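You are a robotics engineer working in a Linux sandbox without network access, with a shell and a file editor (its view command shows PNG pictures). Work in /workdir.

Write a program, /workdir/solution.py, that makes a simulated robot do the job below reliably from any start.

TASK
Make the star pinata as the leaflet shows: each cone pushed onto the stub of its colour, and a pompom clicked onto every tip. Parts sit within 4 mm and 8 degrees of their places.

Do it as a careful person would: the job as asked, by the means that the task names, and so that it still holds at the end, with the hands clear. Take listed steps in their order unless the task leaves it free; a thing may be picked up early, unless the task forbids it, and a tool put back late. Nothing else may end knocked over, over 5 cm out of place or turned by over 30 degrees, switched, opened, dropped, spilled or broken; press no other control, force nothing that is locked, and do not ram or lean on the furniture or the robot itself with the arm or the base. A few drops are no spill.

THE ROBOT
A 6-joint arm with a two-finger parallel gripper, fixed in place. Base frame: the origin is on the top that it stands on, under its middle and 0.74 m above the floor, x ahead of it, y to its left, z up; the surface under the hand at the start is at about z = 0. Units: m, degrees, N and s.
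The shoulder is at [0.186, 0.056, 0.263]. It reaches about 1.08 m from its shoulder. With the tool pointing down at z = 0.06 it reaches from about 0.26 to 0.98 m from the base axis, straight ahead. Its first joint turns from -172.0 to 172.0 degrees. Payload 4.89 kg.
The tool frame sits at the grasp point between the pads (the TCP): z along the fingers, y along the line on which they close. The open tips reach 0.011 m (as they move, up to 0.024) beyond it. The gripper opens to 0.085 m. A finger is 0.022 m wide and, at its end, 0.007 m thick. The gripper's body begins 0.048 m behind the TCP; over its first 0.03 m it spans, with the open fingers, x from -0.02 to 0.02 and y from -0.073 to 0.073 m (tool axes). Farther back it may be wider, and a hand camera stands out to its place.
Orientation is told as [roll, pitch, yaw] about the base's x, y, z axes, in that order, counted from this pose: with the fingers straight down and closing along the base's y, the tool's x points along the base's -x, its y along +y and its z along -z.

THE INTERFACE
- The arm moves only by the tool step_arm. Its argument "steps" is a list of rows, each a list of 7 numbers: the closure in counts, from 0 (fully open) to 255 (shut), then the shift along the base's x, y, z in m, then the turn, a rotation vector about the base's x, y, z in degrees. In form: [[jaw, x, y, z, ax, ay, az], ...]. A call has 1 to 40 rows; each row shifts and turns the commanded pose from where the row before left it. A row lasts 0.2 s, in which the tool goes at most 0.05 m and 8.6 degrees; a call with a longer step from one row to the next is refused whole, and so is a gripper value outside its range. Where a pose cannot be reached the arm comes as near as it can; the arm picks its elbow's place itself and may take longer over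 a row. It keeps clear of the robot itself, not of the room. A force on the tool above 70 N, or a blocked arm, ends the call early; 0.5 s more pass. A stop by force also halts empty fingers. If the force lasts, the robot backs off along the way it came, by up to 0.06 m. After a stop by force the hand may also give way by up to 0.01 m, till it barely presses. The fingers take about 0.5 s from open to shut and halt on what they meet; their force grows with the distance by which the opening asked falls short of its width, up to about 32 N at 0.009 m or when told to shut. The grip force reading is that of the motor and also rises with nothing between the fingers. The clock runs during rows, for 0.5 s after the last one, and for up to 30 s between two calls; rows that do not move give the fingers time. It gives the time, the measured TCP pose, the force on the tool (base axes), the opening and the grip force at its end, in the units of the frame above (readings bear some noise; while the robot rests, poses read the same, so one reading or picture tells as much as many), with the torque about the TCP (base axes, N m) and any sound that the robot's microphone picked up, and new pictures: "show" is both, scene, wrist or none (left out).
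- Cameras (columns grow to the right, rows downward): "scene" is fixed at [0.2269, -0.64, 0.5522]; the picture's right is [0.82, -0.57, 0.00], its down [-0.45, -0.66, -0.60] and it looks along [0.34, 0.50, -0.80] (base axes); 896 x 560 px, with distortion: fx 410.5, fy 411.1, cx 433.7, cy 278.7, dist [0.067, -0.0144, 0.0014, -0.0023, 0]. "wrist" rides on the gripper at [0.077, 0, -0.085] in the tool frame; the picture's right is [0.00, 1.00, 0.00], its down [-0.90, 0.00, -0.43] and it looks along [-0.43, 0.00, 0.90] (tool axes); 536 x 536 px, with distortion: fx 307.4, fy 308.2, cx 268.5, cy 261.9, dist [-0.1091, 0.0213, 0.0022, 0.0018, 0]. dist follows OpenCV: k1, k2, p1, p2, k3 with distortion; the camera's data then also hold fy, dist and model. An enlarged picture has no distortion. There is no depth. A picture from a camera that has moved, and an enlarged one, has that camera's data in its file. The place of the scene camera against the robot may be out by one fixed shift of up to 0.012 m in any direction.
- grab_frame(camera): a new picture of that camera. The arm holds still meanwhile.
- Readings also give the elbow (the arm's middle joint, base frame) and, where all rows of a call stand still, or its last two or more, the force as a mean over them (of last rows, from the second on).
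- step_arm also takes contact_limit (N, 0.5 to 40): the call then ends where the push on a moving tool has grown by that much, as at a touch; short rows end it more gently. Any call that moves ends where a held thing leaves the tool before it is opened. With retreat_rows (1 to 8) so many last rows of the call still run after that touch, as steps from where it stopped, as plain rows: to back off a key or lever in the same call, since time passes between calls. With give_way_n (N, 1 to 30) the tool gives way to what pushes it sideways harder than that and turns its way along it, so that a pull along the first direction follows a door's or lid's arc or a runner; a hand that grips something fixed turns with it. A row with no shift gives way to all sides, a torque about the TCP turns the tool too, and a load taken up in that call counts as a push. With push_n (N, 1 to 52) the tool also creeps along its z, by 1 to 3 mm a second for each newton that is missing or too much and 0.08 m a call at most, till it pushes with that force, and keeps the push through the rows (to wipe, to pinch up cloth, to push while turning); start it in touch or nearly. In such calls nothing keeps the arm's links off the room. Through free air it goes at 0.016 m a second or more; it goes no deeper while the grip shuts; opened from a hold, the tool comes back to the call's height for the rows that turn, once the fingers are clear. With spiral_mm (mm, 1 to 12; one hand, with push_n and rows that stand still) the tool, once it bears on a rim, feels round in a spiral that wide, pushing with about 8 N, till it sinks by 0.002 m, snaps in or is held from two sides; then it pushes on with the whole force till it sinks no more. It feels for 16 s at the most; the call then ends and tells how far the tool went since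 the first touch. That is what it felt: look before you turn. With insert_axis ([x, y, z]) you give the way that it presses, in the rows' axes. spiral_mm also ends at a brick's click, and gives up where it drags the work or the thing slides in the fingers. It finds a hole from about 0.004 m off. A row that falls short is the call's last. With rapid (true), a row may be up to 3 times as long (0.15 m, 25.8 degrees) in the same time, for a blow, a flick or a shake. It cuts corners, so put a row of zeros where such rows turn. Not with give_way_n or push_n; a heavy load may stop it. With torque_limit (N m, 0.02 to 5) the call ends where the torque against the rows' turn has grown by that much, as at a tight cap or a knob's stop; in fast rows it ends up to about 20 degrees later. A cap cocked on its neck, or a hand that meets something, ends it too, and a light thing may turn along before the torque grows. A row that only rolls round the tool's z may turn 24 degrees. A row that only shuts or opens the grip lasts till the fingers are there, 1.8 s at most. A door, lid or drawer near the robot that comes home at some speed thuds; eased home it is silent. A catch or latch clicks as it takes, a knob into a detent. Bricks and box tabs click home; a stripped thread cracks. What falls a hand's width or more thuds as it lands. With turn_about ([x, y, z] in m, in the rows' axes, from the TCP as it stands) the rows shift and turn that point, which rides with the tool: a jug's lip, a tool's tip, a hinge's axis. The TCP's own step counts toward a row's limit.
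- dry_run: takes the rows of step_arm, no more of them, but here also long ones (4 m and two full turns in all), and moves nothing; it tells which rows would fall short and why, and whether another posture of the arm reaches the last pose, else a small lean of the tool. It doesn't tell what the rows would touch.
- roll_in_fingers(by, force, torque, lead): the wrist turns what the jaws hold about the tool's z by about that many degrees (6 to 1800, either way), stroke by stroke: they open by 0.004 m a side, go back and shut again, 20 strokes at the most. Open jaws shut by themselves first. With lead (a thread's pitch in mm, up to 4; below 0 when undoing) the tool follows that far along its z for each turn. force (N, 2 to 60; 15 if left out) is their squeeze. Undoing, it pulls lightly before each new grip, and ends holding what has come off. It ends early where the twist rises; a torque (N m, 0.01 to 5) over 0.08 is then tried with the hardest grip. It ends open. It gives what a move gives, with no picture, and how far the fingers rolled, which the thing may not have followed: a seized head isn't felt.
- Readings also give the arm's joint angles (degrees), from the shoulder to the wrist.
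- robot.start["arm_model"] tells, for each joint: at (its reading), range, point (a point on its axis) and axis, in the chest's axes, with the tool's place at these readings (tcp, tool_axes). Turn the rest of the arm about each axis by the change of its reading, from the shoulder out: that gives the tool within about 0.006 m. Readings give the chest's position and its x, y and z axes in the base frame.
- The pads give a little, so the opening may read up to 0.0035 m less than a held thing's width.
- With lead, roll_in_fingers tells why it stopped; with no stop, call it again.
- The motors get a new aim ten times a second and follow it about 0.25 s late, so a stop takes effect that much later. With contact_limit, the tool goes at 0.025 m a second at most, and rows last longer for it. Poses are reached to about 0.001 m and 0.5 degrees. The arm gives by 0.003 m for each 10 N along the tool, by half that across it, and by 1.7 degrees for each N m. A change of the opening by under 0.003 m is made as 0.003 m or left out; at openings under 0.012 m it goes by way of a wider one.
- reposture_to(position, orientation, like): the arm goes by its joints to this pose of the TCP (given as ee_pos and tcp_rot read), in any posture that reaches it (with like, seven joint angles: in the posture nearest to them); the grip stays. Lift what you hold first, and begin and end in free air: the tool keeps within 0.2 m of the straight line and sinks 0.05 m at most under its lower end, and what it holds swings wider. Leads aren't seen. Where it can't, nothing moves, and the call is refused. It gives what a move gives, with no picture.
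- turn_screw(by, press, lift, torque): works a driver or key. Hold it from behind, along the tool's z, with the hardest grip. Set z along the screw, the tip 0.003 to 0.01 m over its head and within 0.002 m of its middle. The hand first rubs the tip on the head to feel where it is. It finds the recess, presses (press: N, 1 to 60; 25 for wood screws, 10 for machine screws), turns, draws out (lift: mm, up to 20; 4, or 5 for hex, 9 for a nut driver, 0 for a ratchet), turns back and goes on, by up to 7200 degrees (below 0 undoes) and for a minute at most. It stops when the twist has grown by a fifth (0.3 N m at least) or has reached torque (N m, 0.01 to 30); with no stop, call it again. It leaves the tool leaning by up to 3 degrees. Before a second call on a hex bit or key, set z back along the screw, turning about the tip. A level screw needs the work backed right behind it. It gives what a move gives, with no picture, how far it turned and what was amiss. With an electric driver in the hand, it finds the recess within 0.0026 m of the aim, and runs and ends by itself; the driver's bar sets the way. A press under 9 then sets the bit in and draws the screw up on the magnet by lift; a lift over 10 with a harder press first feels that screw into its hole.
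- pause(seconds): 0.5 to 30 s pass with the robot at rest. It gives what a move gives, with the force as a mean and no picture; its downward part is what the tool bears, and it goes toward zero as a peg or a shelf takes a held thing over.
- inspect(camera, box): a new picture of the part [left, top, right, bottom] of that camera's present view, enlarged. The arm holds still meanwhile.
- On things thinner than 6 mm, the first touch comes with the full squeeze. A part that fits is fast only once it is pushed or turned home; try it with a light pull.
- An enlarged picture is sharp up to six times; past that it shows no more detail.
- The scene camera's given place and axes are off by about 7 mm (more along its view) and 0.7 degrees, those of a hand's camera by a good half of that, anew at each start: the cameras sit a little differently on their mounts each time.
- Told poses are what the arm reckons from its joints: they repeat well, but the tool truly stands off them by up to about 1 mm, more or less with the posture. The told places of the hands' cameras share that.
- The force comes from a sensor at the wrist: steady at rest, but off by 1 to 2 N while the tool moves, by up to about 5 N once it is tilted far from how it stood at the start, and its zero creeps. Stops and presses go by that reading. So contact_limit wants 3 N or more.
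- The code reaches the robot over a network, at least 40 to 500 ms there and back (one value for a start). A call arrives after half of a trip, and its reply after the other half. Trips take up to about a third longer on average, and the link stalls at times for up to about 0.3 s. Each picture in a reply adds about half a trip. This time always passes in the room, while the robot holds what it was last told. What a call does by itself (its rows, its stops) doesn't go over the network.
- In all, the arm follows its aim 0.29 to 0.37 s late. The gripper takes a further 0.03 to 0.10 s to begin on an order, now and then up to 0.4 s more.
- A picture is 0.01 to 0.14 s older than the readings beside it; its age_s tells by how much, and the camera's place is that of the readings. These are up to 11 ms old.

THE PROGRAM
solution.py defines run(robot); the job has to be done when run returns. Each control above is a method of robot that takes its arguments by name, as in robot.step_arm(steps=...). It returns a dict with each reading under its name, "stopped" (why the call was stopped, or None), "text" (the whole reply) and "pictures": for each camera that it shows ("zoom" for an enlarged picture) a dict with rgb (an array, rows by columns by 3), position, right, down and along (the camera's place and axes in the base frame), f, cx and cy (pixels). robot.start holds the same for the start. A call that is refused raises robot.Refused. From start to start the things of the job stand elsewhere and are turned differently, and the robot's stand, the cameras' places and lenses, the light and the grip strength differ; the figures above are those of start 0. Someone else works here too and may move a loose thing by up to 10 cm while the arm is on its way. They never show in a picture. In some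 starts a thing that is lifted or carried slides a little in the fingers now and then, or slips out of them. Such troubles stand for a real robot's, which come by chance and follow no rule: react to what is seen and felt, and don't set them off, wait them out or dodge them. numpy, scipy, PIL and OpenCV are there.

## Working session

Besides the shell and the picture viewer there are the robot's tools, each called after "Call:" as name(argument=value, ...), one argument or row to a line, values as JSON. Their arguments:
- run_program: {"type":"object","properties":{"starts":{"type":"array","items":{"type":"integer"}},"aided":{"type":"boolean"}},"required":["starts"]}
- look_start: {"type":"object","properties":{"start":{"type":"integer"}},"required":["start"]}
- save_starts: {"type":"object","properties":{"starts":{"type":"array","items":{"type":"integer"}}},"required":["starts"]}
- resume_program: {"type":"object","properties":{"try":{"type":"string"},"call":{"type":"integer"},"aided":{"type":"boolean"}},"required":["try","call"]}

Start 0 reads:
time: 0.0
ee_pos: [0.368, -0.3589, 0.3196]
tcp_rot: [0.0, 0.0, 0.1]
wrist_force: [0.0, 0.0, 0.0]
wrist_torque: [0.0, 0.0, 0.0]
gripper_width: 0.0853
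grip_force: 0.0
joint angles: [-65.8, -2.4, 0.0, 111.2, 108.8, 90.0, -65.9]
elbow: [0.0591, 0.0188, 0.688]
chest position: [0.0, -0.0, 0.2629]
chest axes: [[1.0, 0.0, 0.0], [0.0, 1.0, 0.0], [0.0, 0.0, 1.0]]
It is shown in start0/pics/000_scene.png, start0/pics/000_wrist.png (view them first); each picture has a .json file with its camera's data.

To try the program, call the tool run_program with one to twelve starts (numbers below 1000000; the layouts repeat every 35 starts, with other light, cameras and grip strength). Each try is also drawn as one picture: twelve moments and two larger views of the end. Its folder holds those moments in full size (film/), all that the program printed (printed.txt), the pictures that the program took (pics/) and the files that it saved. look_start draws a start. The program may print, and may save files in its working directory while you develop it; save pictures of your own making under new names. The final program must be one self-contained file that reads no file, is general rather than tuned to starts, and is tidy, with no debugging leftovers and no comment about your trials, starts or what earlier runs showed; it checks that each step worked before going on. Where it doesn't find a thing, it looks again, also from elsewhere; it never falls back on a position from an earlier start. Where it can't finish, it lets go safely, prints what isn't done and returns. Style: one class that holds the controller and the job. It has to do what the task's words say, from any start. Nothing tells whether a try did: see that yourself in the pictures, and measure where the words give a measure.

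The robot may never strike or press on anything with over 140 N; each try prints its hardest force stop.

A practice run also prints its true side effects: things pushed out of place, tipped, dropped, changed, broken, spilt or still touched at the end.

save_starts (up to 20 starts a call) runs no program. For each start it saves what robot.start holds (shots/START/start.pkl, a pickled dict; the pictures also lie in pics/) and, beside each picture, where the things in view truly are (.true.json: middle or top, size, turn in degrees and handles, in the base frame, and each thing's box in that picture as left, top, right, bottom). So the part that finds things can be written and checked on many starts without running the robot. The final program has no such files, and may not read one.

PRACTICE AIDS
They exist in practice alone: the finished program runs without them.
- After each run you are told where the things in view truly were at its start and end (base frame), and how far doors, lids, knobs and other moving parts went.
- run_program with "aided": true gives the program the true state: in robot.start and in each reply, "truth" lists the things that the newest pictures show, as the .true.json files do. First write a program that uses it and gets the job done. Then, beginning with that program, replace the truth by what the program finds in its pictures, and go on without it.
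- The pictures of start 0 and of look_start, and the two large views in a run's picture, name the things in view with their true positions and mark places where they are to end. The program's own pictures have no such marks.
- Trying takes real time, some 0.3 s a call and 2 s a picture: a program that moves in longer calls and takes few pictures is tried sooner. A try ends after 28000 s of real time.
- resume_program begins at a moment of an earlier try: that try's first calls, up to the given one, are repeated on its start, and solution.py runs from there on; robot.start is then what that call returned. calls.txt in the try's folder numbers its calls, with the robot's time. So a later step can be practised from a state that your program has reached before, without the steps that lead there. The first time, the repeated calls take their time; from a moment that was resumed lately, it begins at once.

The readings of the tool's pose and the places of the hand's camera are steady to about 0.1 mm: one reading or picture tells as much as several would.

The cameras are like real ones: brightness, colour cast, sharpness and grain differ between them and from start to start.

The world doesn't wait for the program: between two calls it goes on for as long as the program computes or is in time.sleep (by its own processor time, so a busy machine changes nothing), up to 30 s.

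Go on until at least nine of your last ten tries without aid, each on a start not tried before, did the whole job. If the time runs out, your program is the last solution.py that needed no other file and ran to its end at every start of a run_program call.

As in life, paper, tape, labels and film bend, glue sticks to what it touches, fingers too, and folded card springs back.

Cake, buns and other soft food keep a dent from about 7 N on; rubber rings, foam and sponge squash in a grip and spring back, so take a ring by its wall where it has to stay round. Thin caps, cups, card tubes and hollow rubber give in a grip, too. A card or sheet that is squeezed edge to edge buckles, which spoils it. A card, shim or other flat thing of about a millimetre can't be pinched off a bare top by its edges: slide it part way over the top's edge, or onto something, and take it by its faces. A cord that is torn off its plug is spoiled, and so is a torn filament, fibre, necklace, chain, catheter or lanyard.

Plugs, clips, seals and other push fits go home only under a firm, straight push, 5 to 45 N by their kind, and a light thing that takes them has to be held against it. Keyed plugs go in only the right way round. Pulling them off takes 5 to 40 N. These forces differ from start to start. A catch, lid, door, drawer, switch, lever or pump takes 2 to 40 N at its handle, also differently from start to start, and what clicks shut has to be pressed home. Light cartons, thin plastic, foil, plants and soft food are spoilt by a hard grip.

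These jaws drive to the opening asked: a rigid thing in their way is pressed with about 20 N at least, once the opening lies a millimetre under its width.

```bash
cd /workdir; ls -laR . | head -50; cat start0/pics/*.json; nproc; free -g; python3 -c "import cv2, numpy, scipy; print(cv2.__version__, numpy.__version__, scipy.__version__)"
```

```text
.:
total 16
drwxr-xr-x  4 agent agent 4096 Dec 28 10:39 .
drwxr-xr-x 22 root  root  4096 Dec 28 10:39 ..
drwxr-xr-x  2 agent agent 4096 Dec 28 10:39 pics
drwxr-xr-x  3 agent agent 4096 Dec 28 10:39 start0

./pics:
total 8
drwxr-xr-x 2 agent agent 4096 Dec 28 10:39 .
drwxr-xr-x 4 agent agent 4096 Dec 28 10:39 ..

./start0:
total 12
drwxr-xr-x 3 agent agent 4096 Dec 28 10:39 .
drwxr-xr-x 4 agent agent 4096 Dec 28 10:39 ..
drwxr-xr-x 2 agent agent 4096 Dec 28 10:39 pics

./start0/pics:
total 1064
drwxr-xr-x 2 agent agent   4096 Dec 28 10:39 .
drwxr-xr-x 3 agent agent   4096 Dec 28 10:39 ..
-rw-r--r-- 1 agent agent    273 Jan  1  1970 000_scene.json
-rw-r--r-- 1 agent agent 659120 Jan  1  1970 000_scene.png
-rw-r--r-- 1 agent agent    275 Jan  1  1970 000_wrist.json
-rw-r--r-- 1 agent agent 411726 Jan  1  1970 000_wrist.png
{"position": [0.2269, -0.64, 0.5522], "right": [0.8218, -0.5697, 0.0], "down": [-0.454, -0.655, -0.6041], "along": [0.3441, 0.4964, -0.7969], "f": 410.5, "cx": 433.7, "cy": 278.7, "fy": 411.1, "dist": [0.067, -0.0144, 0.0014, -0.0023, 0], "model": "radial", "age_s": 0.029}{"position": [0.2906, -0.3592, 0.4039], "right": [0.0011, 1.0, -0.002], "down": [0.9022, -0.0001, 0.4314], "along": [0.4314, -0.0023, -0.9022], "f": 307.4, "cx": 268.5, "cy": 261.9, "fy": 308.2, "dist": [-0.1091, 0.0213, 0.0022, 0.0018, 0], "model": "radial", "age_s": 0.038}2
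               total        used        free      shared  buff/cache   available
Mem:               3           0           3           0           0           3
Swap:              0           0           0
4.12.0 2.3.5 1.16.1
```

View /workdir/start0/pics/000_scene.png

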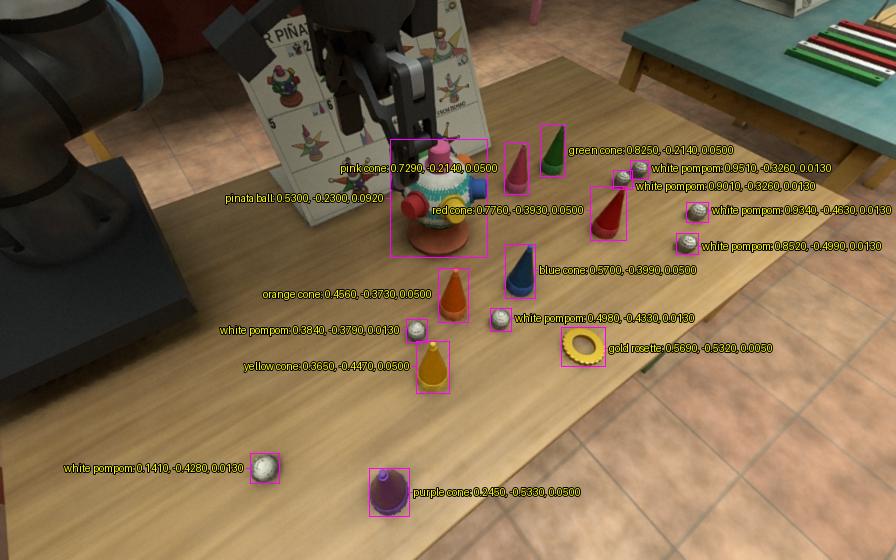

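View /workdir/start0/pics/000_wrist.png

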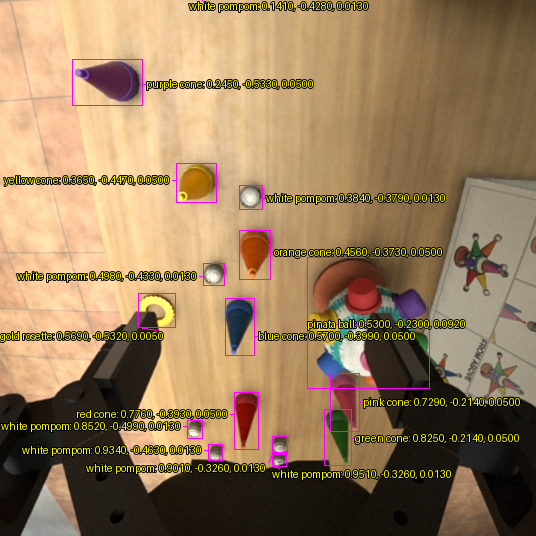

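Call:
save_starts(
  starts=[0,1,2,3,4,5,6,7,8,9,10,11,12,13,14,15,16,17,18,19],
)

```text
shots/0: start.pkl, pics/000_scene.true.json, pics/000_wrist.true.json
shots/1: start.pkl, pics/000_scene.true.json, pics/000_wrist.true.json
shots/2: start.pkl, pics/000_scene.true.json, pics/000_wrist.true.json
shots/3: start.pkl, pics/000_scene.true.json, pics/000_wrist.true.json
shots/4: start.pkl, pics/000_scene.true.json, pics/000_wrist.true.json
shots/5: start.pkl, pics/000_scene.true.json, pics/000_wrist.true.json
shots/6: start.pkl, pics/000_scene.true.json, pics/000_wrist.true.json
shots/7: start.pkl, pics/000_scene.true.json, pics/000_wrist.true.json
shots/8: start.pkl, pics/000_scene.true.json, pics/000_wrist.true.json
shots/9: start.pkl, pics/000_scene.true.json, pics/000_wrist.true.json
shots/10: start.pkl, pics/000_scene.true.json, pics/000_wrist.true.json
shots/11: start.pkl, pics/000_scene.true.json, pics/000_wrist.true.json
shots/12: start.pkl, pics/000_scene.true.json, pics/000_wrist.true.json
shots/13: start.pkl, pics/000_scene.true.json, pics/000_wrist.true.json
shots/14: start.pkl, pics/000_scene.true.json, pics/000_wrist.true.json
shots/15: start.pkl, pics/000_scene.true.json, pics/000_wrist.true.json
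shots/16: start.pkl, pics/000_scene.true.json, pics/000_wrist.true.json
shots/17: start.pkl, pics/000_scene.true.json, pics/000_wrist.true.json
shots/18: start.pkl, pics/000_scene.true.json, pics/000_wrist.true.json
shots/19: start.pkl, pics/000_scene.true.json, pics/000_wrist.true.json
```

Call:
save_starts(
  starts=[20,21,22,23,24,25,26,27,28,29,30,31,32,33,34],
)

```text
shots/20: start.pkl, pics/000_scene.true.json, pics/000_wrist.true.json
shots/21: start.pkl, pics/000_scene.true.json, pics/000_wrist.true.json
shots/22: start.pkl, pics/000_scene.true.json, pics/000_wrist.true.json
shots/23: start.pkl, pics/000_scene.true.json, pics/000_wrist.true.json
shots/24: start.pkl, pics/000_scene.true.json, pics/000_wrist.true.json
shots/25: start.pkl, pics/000_scene.true.json, pics/000_wrist.true.json
shots/26: start.pkl, pics/000_scene.true.json, pics/000_wrist.true.json
shots/27: start.pkl, pics/000_scene.true.json, pics/000_wrist.true.json
shots/28: start.pkl, pics/000_scene.true.json, pics/000_wrist.true.json
shots/29: start.pkl, pics/000_scene.true.json, pics/000_wrist.true.json
shots/30: start.pkl, pics/000_scene.true.json, pics/000_wrist.true.json
shots/31: start.pkl, pics/000_scene.true.json, pics/000_wrist.true.json
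shots/32: start.pkl, pics/000_scene.true.json, pics/000_wrist.true.json
shots/33: start.pkl, pics/000_scene.true.json, pics/000_wrist.true.json
shots/34: start.pkl, pics/000_scene.true.json, pics/000_wrist.true.json
```

```bash
cd /workdir; ls -R shots/0; cat shots/0/pics/000_scene.true.json; echo; python3 -c "
import pickle
s=pickle.load(open('shots/0/start.pkl','rb'))
for k,v in s.items():
    if k=='pictures':
        for c,p in v.items(): print(c,{a:(b if a!='rgb' else b.shape) for a,b in p.items()})
    else: print(k,v)
"
```

```text
shots/0:
pics
start.pkl

shots/0/pics:
000_scene.json
000_scene.png
000_scene.true.json
000_wrist.json
000_wrist.png
000_wrist.true.json
{"time_s": 0.0, "things": [{"name": "pinata ball", "centre": [0.53, -0.23, 0.092], "size": [0.154, 0.143, 0.183], "yaw": -163.0, "tilt": 0, "foot_top_z": [0.0, 0.183], "box": [390, 139, 487, 257]}, {"name": "red cone", "centre": [0.776, -0.393, 0.05], "size": [0.041, 0.041, 0.099], "yaw": 167.0, "tilt": 0, "foot_top_z": [0.0, 0.099], "box": [590, 186, 626, 240]}, {"name": "yellow cone", "centre": [0.365, -0.447, 0.05], "size": [0.041, 0.041, 0.099], "yaw": 172.0, "tilt": 0, "foot_top_z": [0.0, 0.099], "box": [416, 341, 449, 393]}, {"name": "blue cone", "centre": [0.57, -0.399, 0.05], "size": [0.041, 0.041, 0.099], "yaw": 97.0, "tilt": 0, "foot_top_z": [0.0, 0.099], "box": [505, 244, 535, 298]}, {"name": "orange cone", "centre": [0.456, -0.373, 0.05], "size": [0.041, 0.041, 0.099], "yaw": -93.0, "tilt": 0, "foot_top_z": [0.0, 0.099], "box": [438, 268, 468, 322]}, {"name": "green cone", "centre": [0.825, -0.214, 0.05], "size": [0.041, 0.041, 0.099], "yaw": -24.0, "tilt": 0, "foot_top_z": [0.0, 0.099], "box": [540, 124, 565, 176]}, {"name": "purple cone", "centre": [0.245, -0.533, 0.05], "size": [0.041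, 0.041, 0.099], "yaw": 176.0, "tilt": 0, "foot_top_z": [0.0, 0.099], "box": [369, 468, 409, 516]}, {"name": "pink cone", "centre": [0.729, -0.214, 0.05], "size": [0.041, 0.041, 0.099], "yaw": 102.0, "tilt": 0, "foot_top_z": [0.0, 0.099], "box": [504, 143, 528, 194]}, {"name": "gold rosette", "centre": [0.569, -0.532, 0.005], "size": [0.055, 0.055, 0.009], "yaw": 81.0, "tilt": 0, "foot_top_z": [0.0, 0.009], "box": [561, 327, 605, 366]}, {"name": "white pompom", "centre": [0.141, -0.428, 0.013], "size": [0.024, 0.024, 0.026], "yaw": 30.0, "tilt": 0, "foot_top_z": [0.0, 0.026], "box": [250, 453, 279, 483]}, {"name": "white pompom", "centre": [0.384, -0.379, 0.013], "size": [0.024, 0.024, 0.026], "yaw": 104.0, "tilt": 0, "foot_top_z": [0.0, 0.026], "box": [406, 319, 427, 342]}, {"name": "white pompom", "centre": [0.498, -0.433, 0.013], "size": [0.024, 0.024, 0.026], "yaw": 177.0, "tilt": 0, "foot_top_z": [0.0, 0.026], "box": [490, 308, 511, 331]}, {"name": "white pompom", "centre": [0.901, -0.326, 0.013], "size": [0.024, 0.024, 0.026], "yaw": 157.0, "tilt": 0, "foot_top_z": [0.0, 0.026], "box": [613, 170, 632, 189]}, {"name": "white pompom", "centre": [0.852, -0.499, 0.013], "size": [0.024, 0.024, 0.026], "yaw": -122.0, "tilt": 0, "foot_top_z": [0.0, 0.026], "box": [676, 233, 698, 254]}, {"name": "white pompom", "centre": [0.934, -0.463, 0.013], "size": [0.024, 0.024, 0.026], "yaw": -138.0, "tilt": 0, "foot_top_z": [0.0, 0.026], "box": [686, 202, 708, 222]}, {"name": "white pompom", "centre": [0.951, -0.326, 0.013], "size": [0.024, 0.024, 0.026], "yaw": 26.0, "tilt": 0, "foot_top_z": [0.0, 0.026], "box": [630, 160, 648, 179]}]}
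stopped None
text time: 0.0
ee_pos: [0.368, -0.3589, 0.3196]
tcp_rot: [0.0, 0.0, 0.1]
wrist_force: [0.0, 0.0, 0.0]
wrist_torque: [0.0, 0.0, 0.0]
gripper_width: 0.0853
grip_force: 0.0
joint angles: [-65.8, -2.4, 0.0, 111.2, 108.8, 90.0, -65.9]
elbow: [0.0591, 0.0188, 0.688]
chest position: [0.0, -0.0, 0.2629]
chest axes: [[1.0, 0.0, 0.0], [0.0, 1.0, 0.0], [0.0, 0.0, 1.0]]
time 0.0
ee_pos [0.368, -0.3589, 0.3196]
tcp_rot [0.0, 0.0, 0.1]
wrist_force [0.0, 0.0, 0.0]
wrist_torque [0.0, 0.0, 0.0]
gripper_width 0.0853
grip_force 0.0
joint angles [-65.8, -2.4, 0.0, 111.2, 108.8, 90.0, -65.9]
elbow [0.0591, 0.0188, 0.688]
chest position [0.0, -0.0, 0.2629]
chest axes [[1.0, 0.0, 0.0], [0.0, 1.0, 0.0], [0.0, 0.0, 1.0]]
scene {'position': array([ 0.2269, -0.64  ,  0.5522]), 'right': array([ 0.8218, -0.5697,  0.    ]), 'down': array([-0.454 , -0.655 , -0.6041]), 'along': array([ 0.3441,  0.4964, -0.7969]), 'f': 410.5, 'cx': 433.7, 'cy': 278.7, 'fy': 411.1, 'dist': array([ 0.067 , -0.0144,  0.0014, -0.0023,  0.    ]), 'model': 'radial', 'age_s': 0.029, 'rgb': (560, 896, 3)}
wrist {'position': array([ 0.2906, -0.3592,  0.4039]), 'right': array([ 0.0011,  1.    , -0.002 ]), 'down': array([ 9.022e-01, -1.000e-04,  4.314e-01]), 'along': array([ 0.4314, -0.0023, -0.9022]), 'f': 307.4, 'cx': 268.5, 'cy': 261.9, 'fy': 308.2, 'dist': array([-0.1091,  0.0213,  0.0022,  0.0018,  0.    ]), 'model': 'radial', 'age_s': 0.038, 'rgb': (536, 536, 3)}
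arm_model {'at': [-65.81, -2.38, 0.0, 111.15, 108.81, 90.03, -65.86], 'range': [[-170.0, 170.0], [-95.0, 112.0], [0.0, 0.0], [2.0, 164.0], [-66.0, 273.0], [-170.0, 170.0], [-175.0, 175.0]], 'point': [[0.06, 0.0, 0.0], [0.1859, 0.0566, 0.0], [0.1859, 0.0566, 0.0], [0.0592, 0.019, 0.4247], [0.2112, -0.3196, 0.2985], [0.3271, -0.2675, 0.2985], [0.3681, -0.3588, 0.1986]], 'axis': [[0.0, 0.0, 1.0], [0.9122, 0.4098, 0.0], [0.0, 0.0, 0.0], [0.9122, 0.4098, 0.0], [-0.9122, -0.4098, 0.0], [-0.4098, 0.9122, -0.0006], [-0.0003, -0.0007, -1.0]], 'slides': [False, False, False, False, False, False, False], 'tcp': [0.368, -0.3589, 0.0565], 'tool_axes': [[-1.0, -0.0009, 0.0003], [-0.0009, 1.0, -0.0007], [-0.0003, -0.0007, -1.0]]}
```

```bash
cd /workdir; mkdir -p tmp; cat > tmp/mont.py <<'E'
import pickle,cv2,numpy as np,json
for g in range(0,35,6):
    ims=[]
    for s in range(g,g+6):
        if s<35:
            d=pickle.load(open(f'shots/{s}/start.pkl','rb'))
            im=d['scene']['rgb'][:,:,::-1].copy()
            cv2.putText(im,str(s),(10,30),0,1,(0,255,255),2)
        else: im=np.zeros((560,896,3),np.uint8)
        ims.append(im)
    cv2.imwrite(f'tmp/m{g}.png',np.vstack([np.hstack(ims[i:i+2]) for i in (0,2,4)]))
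for s in range(35):
    d=pickle.load(open(f'shots/{s}/start.pkl','rb'))
    t=json.load(open(f'shots/{s}/pics/000_scene.true.json'))['things']
    b=[x for x in t if 'ball' in x['name']]
    print(s,d['ee_pos'],d['tcp_rot'],d['scene']['position'],d['chest position'],[(x['centre'],x['size'],x['yaw']) for x in b],len([x for x in t if 'cone' in x['name']]),len([x for x in t if 'pompom' in x['name']]),[x['name'] for x in t if 'cone' not in x['name'] and 'ball' not in x['name'] and 'pompom' not in x['name']], set(x['name'] for x in t if 'pompom' in x['name']))
E
python3 tmp/mont.py
```

```text
Traceback (most recent call last):
  File "/workdir/tmp/mont.py", line 7, in <module>
    im=d['scene']['rgb'][:,:,::-1].copy()
       ~^^^^^^^^^
KeyError: 'scene'
```

View /workdir/tmp/m0.png

```text
The path /workdir/tmp/m0.png does not exist. Please provide a valid path.
```

```bash
cd /workdir; sed -i "s/d\['scene'\]/d['pictures']['scene']/g" tmp/mont.py; python3 tmp/mont.py
```

```text
0 [0.368, -0.3589, 0.3196] [0.0, 0.0, 0.1] [ 0.2269 -0.64    0.5522] [0.0, -0.0, 0.2629] [([0.53, -0.23, 0.092], [0.154, 0.143, 0.183], -163.0)] 7 7 ['gold rosette'] {'white pompom'}
1 [0.235, -0.4177, 0.4059] [0.0, -0.1, 0.0] [ 0.4006 -0.4984  0.7082] [-0.0001, -0.0, 0.263] [([0.523, -0.483, 0.092], [0.154, 0.143, 0.183], -45.0)] 7 7 ['gold rosette'] {'white pompom'}
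2 [0.6202, 0.1701, 0.3528] [0.0, 0.0, 0.0] [ 0.2339 -0.4979  0.7139] [0.0001, 0.0002, 0.2631] [([0.583, 0.071, 0.092], [0.154, 0.143, 0.183], 58.0)] 7 7 ['gold rosette'] {'white pompom'}
3 [0.3846, -0.4456, 0.376] [-0.1, 0.0, 0.1] [0.4013 0.6325 0.7185] [0.0001, 0.0001, 0.2629] [([0.675, -0.062, 0.092], [0.154, 0.143, 0.183], 27.0)] 7 7 ['gold rosette'] {'white pompom'}
4 [0.4439, -0.0992, 0.3418] [0.0, 0.0, -0.1] [ 0.3945 -0.6428  0.7103] [0.0001, 0.0001, 0.2631] [([0.338, -0.456, 0.092], [0.154, 0.143, 0.183], 3.0)] 7 7 ['gold rosette'] {'white pompom'}
5 [0.6207, 0.161, 0.3528] [0.0, 0.0, 0.0] [ 0.4037 -0.4871  0.5533] [0.0, -0.0001, 0.2629] [([0.509, -0.278, 0.092], [0.154, 0.143, 0.183], 1.0)] 7 7 ['gold rosette'] {'white pompom'}
6 [0.1048, -0.5616, 0.3404] [0.1, 0.0, 0.0] [ 0.3962 -0.637   0.7134] [0.0001, 0.0001, 0.263] [([0.452, -0.23, 0.092], [0.154, 0.143, 0.183], 69.0)] 6 7 ['gold rosette'] {'white pompom'}
7 [0.1936, -0.4048, 0.3369] [0.0, 0.0, 0.0] [ 0.4019 -0.6411  0.7103] [0.0001, -0.0001, 0.263] [([0.644, -0.414, 0.092], [0.154, 0.143, 0.183], -173.0)] 7 7 ['gold rosette'] {'white pompom'}
8 [0.3589, -0.3199, 0.3532] [0.0, 0.0, -0.1] [0.4132 0.487  0.7204] [-0.0, 0.0, 0.2629] [([0.548, -0.27, 0.092], [0.154, 0.143, 0.183], -4.0)] 7 7 ['gold rosette'] {'white pompom'}
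9 [0.528, -0.1879, 0.3641] [0.0, 0.0, -0.1] [ 0.4032 -0.4951  0.709 ] [-0.0001, -0.0001, 0.2629] [([0.534, -0.27, 0.092], [0.154, 0.143, 0.183], -176.0)] 7 7 ['gold rosette'] {'white pompom'}
10 [0.1958, -0.5427, 0.3441] [0.0, 0.0, 0.0] [ 0.3966 -0.6418  0.7102] [0.0, 0.0, 0.263] [([0.767, -0.249, 0.092], [0.154, 0.143, 0.183], -164.0)] 7 7 ['gold rosette'] {'white pompom'}
11 [0.4461, -0.4047, 0.3896] [0.0, 0.0, 0.0] [ 0.0528 -0.6407  0.7106] [-0.0001, -0.0, 0.263] [([0.327, -0.604, 0.092], [0.154, 0.143, 0.183], -47.0)] 7 6 ['gold rosette'] {'white pompom'}
12 [0.5402, -0.1543, 0.3919] [0.0, 0.0, 0.0] [ 0.0638 -0.6506  0.7137] [0.0, 0.0, 0.2632] [([0.559, -0.486, 0.092], [0.154, 0.143, 0.183], 105.0)] 7 7 ['gold rosette'] {'white pompom'}
13 [0.5493, -0.1252, 0.3681] [0.0, 0.0, 0.0] [ 0.4024 -0.4949  0.709 ] [0.0001, 0.0, 0.263] [([0.547, -0.31, 0.092], [0.154, 0.143, 0.183], 97.0)] 7 7 ['gold rosette'] {'white pompom'}
14 [0.4536, -0.1076, 0.3997] [0.0, 0.0, 0.0] [ 0.0586 -0.4928  0.7115] [-0.0, -0.0001, 0.263] [([0.361, -0.578, 0.092], [0.154, 0.143, 0.183], 157.0)] 7 7 ['gold rosette'] {'white pompom'}
15 [0.1255, -0.51, 0.3518] [0.0, 0.0, 0.0] [ 0.2258 -0.4972  0.7092] [0.0001, -0.0002, 0.2632] [([0.373, -0.41, 0.092], [0.154, 0.143, 0.183], 114.0)] 7 7 ['gold rosette'] {'white pompom'}
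16 [0.3255, -0.3484, 0.3348] [0.1, 0.1, 0.2] [ 0.3963 -0.4924  0.71  ] [-0.0, 0.0001, 0.263] [([0.415, -0.338, 0.092], [0.154, 0.143, 0.183], 149.0)] 7 7 ['gold rosette'] {'white pompom'}
17 [0.6165, 0.2055, 0.3532] [0.1, 0.0, 0.2] [0.0604 0.4922 0.7129] [-0.0, -0.0001, 0.263] [([0.414, 0.103, 0.092], [0.154, 0.143, 0.183], 56.0)] 7 7 ['gold rosette'] {'white pompom'}
18 [0.3307, -0.3221, 0.3134] [-0.1, 0.0, 0.0] [0.2209 0.6344 0.7156] [0.0002, 0.0, 0.263] [([0.665, -0.063, 0.092], [0.154, 0.143, 0.183], 132.0)] 7 7 ['gold rosette'] {'white pompom'}
19 [0.5221, 0.1512, 0.3912] [0.1, 0.2, -0.1] [ 0.2227 -0.4885  0.712 ] [-0.0001, -0.0001, 0.2631] [([0.565, -0.366, 0.092], [0.154, 0.143, 0.183], -54.0)] 7 7 ['gold rosette'] {'white pompom'}
20 [0.5997, -0.2024, 0.3198] [0.0, 0.0, -0.1] [ 0.4034 -0.4925  0.7099] [0.0001, -0.0, 0.2631] [([0.628, -0.261, 0.092], [0.154, 0.143, 0.183], 128.0)] 7 7 ['gold rosette'] {'white pompom'}
21 [0.6209, -0.1029, 0.3634] [0.0, 0.0, 0.0] [ 0.4044 -0.6369  0.7137] [0.0001, 0.0001, 0.263] [([0.441, -0.381, 0.092], [0.154, 0.143, 0.183], -21.0)] 7 7 ['gold rosette'] {'white pompom'}
22 [-0.059, 0.4881, 0.3758] [0.0, 0.0, 0.0] [0.221  0.5031 0.7084] [0.0001, 0.0001, 0.263] [([0.258, 0.618, 0.092], [0.154, 0.143, 0.183], -171.0)] 7 7 ['gold rosette'] {'white pompom'}
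23 [0.3149, -0.5393, 0.3339] [0.0, 0.0, 0.0] [ 0.4005 -0.4995  0.7082] [-0.0001, -0.0001, 0.263] [([0.59, -0.503, 0.092], [0.154, 0.143, 0.183], 4.0)] 7 7 ['gold rosette'] {'white pompom'}
24 [0.1424, -0.4434, 0.3148] [0.0, 0.0, 0.0] [ 0.3944 -0.6479  0.7091] [-0.0001, -0.0, 0.263] [([0.451, -0.552, 0.092], [0.154, 0.143, 0.183], 52.0)] 7 7 ['gold rosette'] {'white pompom'}
25 [0.3009, -0.3177, 0.3513] [0.1, 0.0, 0.0] [0.4075 0.6373 0.7145] [-0.0, -0.0001, 0.263] [([0.557, -0.142, 0.092], [0.154, 0.143, 0.183], -55.0)] 7 7 ['gold rosette'] {'white pompom'}
26 [0.3845, -0.3317, 0.3945] [0.0, 0.0, 0.0] [ 0.2327 -0.6464  0.7131] [-0.0, 0.0002, 0.2628] [([0.512, -0.437, 0.092], [0.154, 0.143, 0.183], 72.0)] 7 7 ['gold rosette'] {'white pompom'}
27 [0.2771, -0.4787, 0.3434] [0.0, 0.0, 0.1] [0.3955 0.4866 0.7139] [0.0001, 0.0001, 0.263] [([0.473, -0.537, 0.092], [0.154, 0.143, 0.183], -63.0)] 7 7 ['gold rosette'] {'white pompom'}
28 [0.3623, -0.2602, 0.3917] [0.1, 0.1, -0.1] [ 0.0639 -0.4978  0.5538] [0.0001, 0.0, 0.263] [([0.566, -0.288, 0.092], [0.154, 0.143, 0.183], 36.0)] 7 7 ['gold rosette'] {'white pompom'}
29 [0.4963, -0.0305, 0.3468] [-0.1, -0.1, 0.1] [ 0.2198 -0.6406  0.7105] [0.0002, 0.0001, 0.2629] [([0.329, -0.52, 0.092], [0.154, 0.143, 0.183], 94.0)] 7 7 ['gold rosette'] {'white pompom'}
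30 [0.1822, -0.4102, 0.3604] [0.1, -0.1, 0.0] [ 0.4006 -0.493   0.7094] [-0.0001, 0.0, 0.263] [([0.443, -0.367, 0.092], [0.154, 0.143, 0.183], 165.0)] 7 7 ['gold rosette'] {'white pompom'}
31 [0.4342, 0.0294, 0.4136] [0.0, 0.1, 0.2] [ 0.2225 -0.4886  0.7119] [0.0001, -0.0001, 0.2631] [([0.454, -0.274, 0.092], [0.154, 0.143, 0.183], -163.0)] 7 7 ['gold rosette'] {'white pompom'}
32 [0.3808, -0.2805, 0.3236] [0.0, 0.1, 0.1] [ 0.3971 -0.4938  0.7094] [-0.0001, 0.0001, 0.2628] [([0.333, -0.355, 0.092], [0.154, 0.143, 0.183], -165.0)] 7 7 ['gold rosette'] {'white pompom'}
33 [0.3158, -0.324, 0.3848] [-0.2, 0.1, 0.0] [ 0.4065 -0.6403  0.7119] [-0.0001, -0.0, 0.2631] [([0.502, -0.273, 0.092], [0.154, 0.143, 0.183], -102.0)] 7 7 ['gold rosette'] {'white pompom'}
34 [0.222, -0.5008, 0.3288] [0.0, 0.0, 0.0] [ 0.402  -0.4925  0.7097] [-0.0001, -0.0001, 0.263] [([0.59, -0.382, 0.092], [0.154, 0.143, 0.183], -125.0)] 7 7 ['gold rosette'] {'white pompom'}
```

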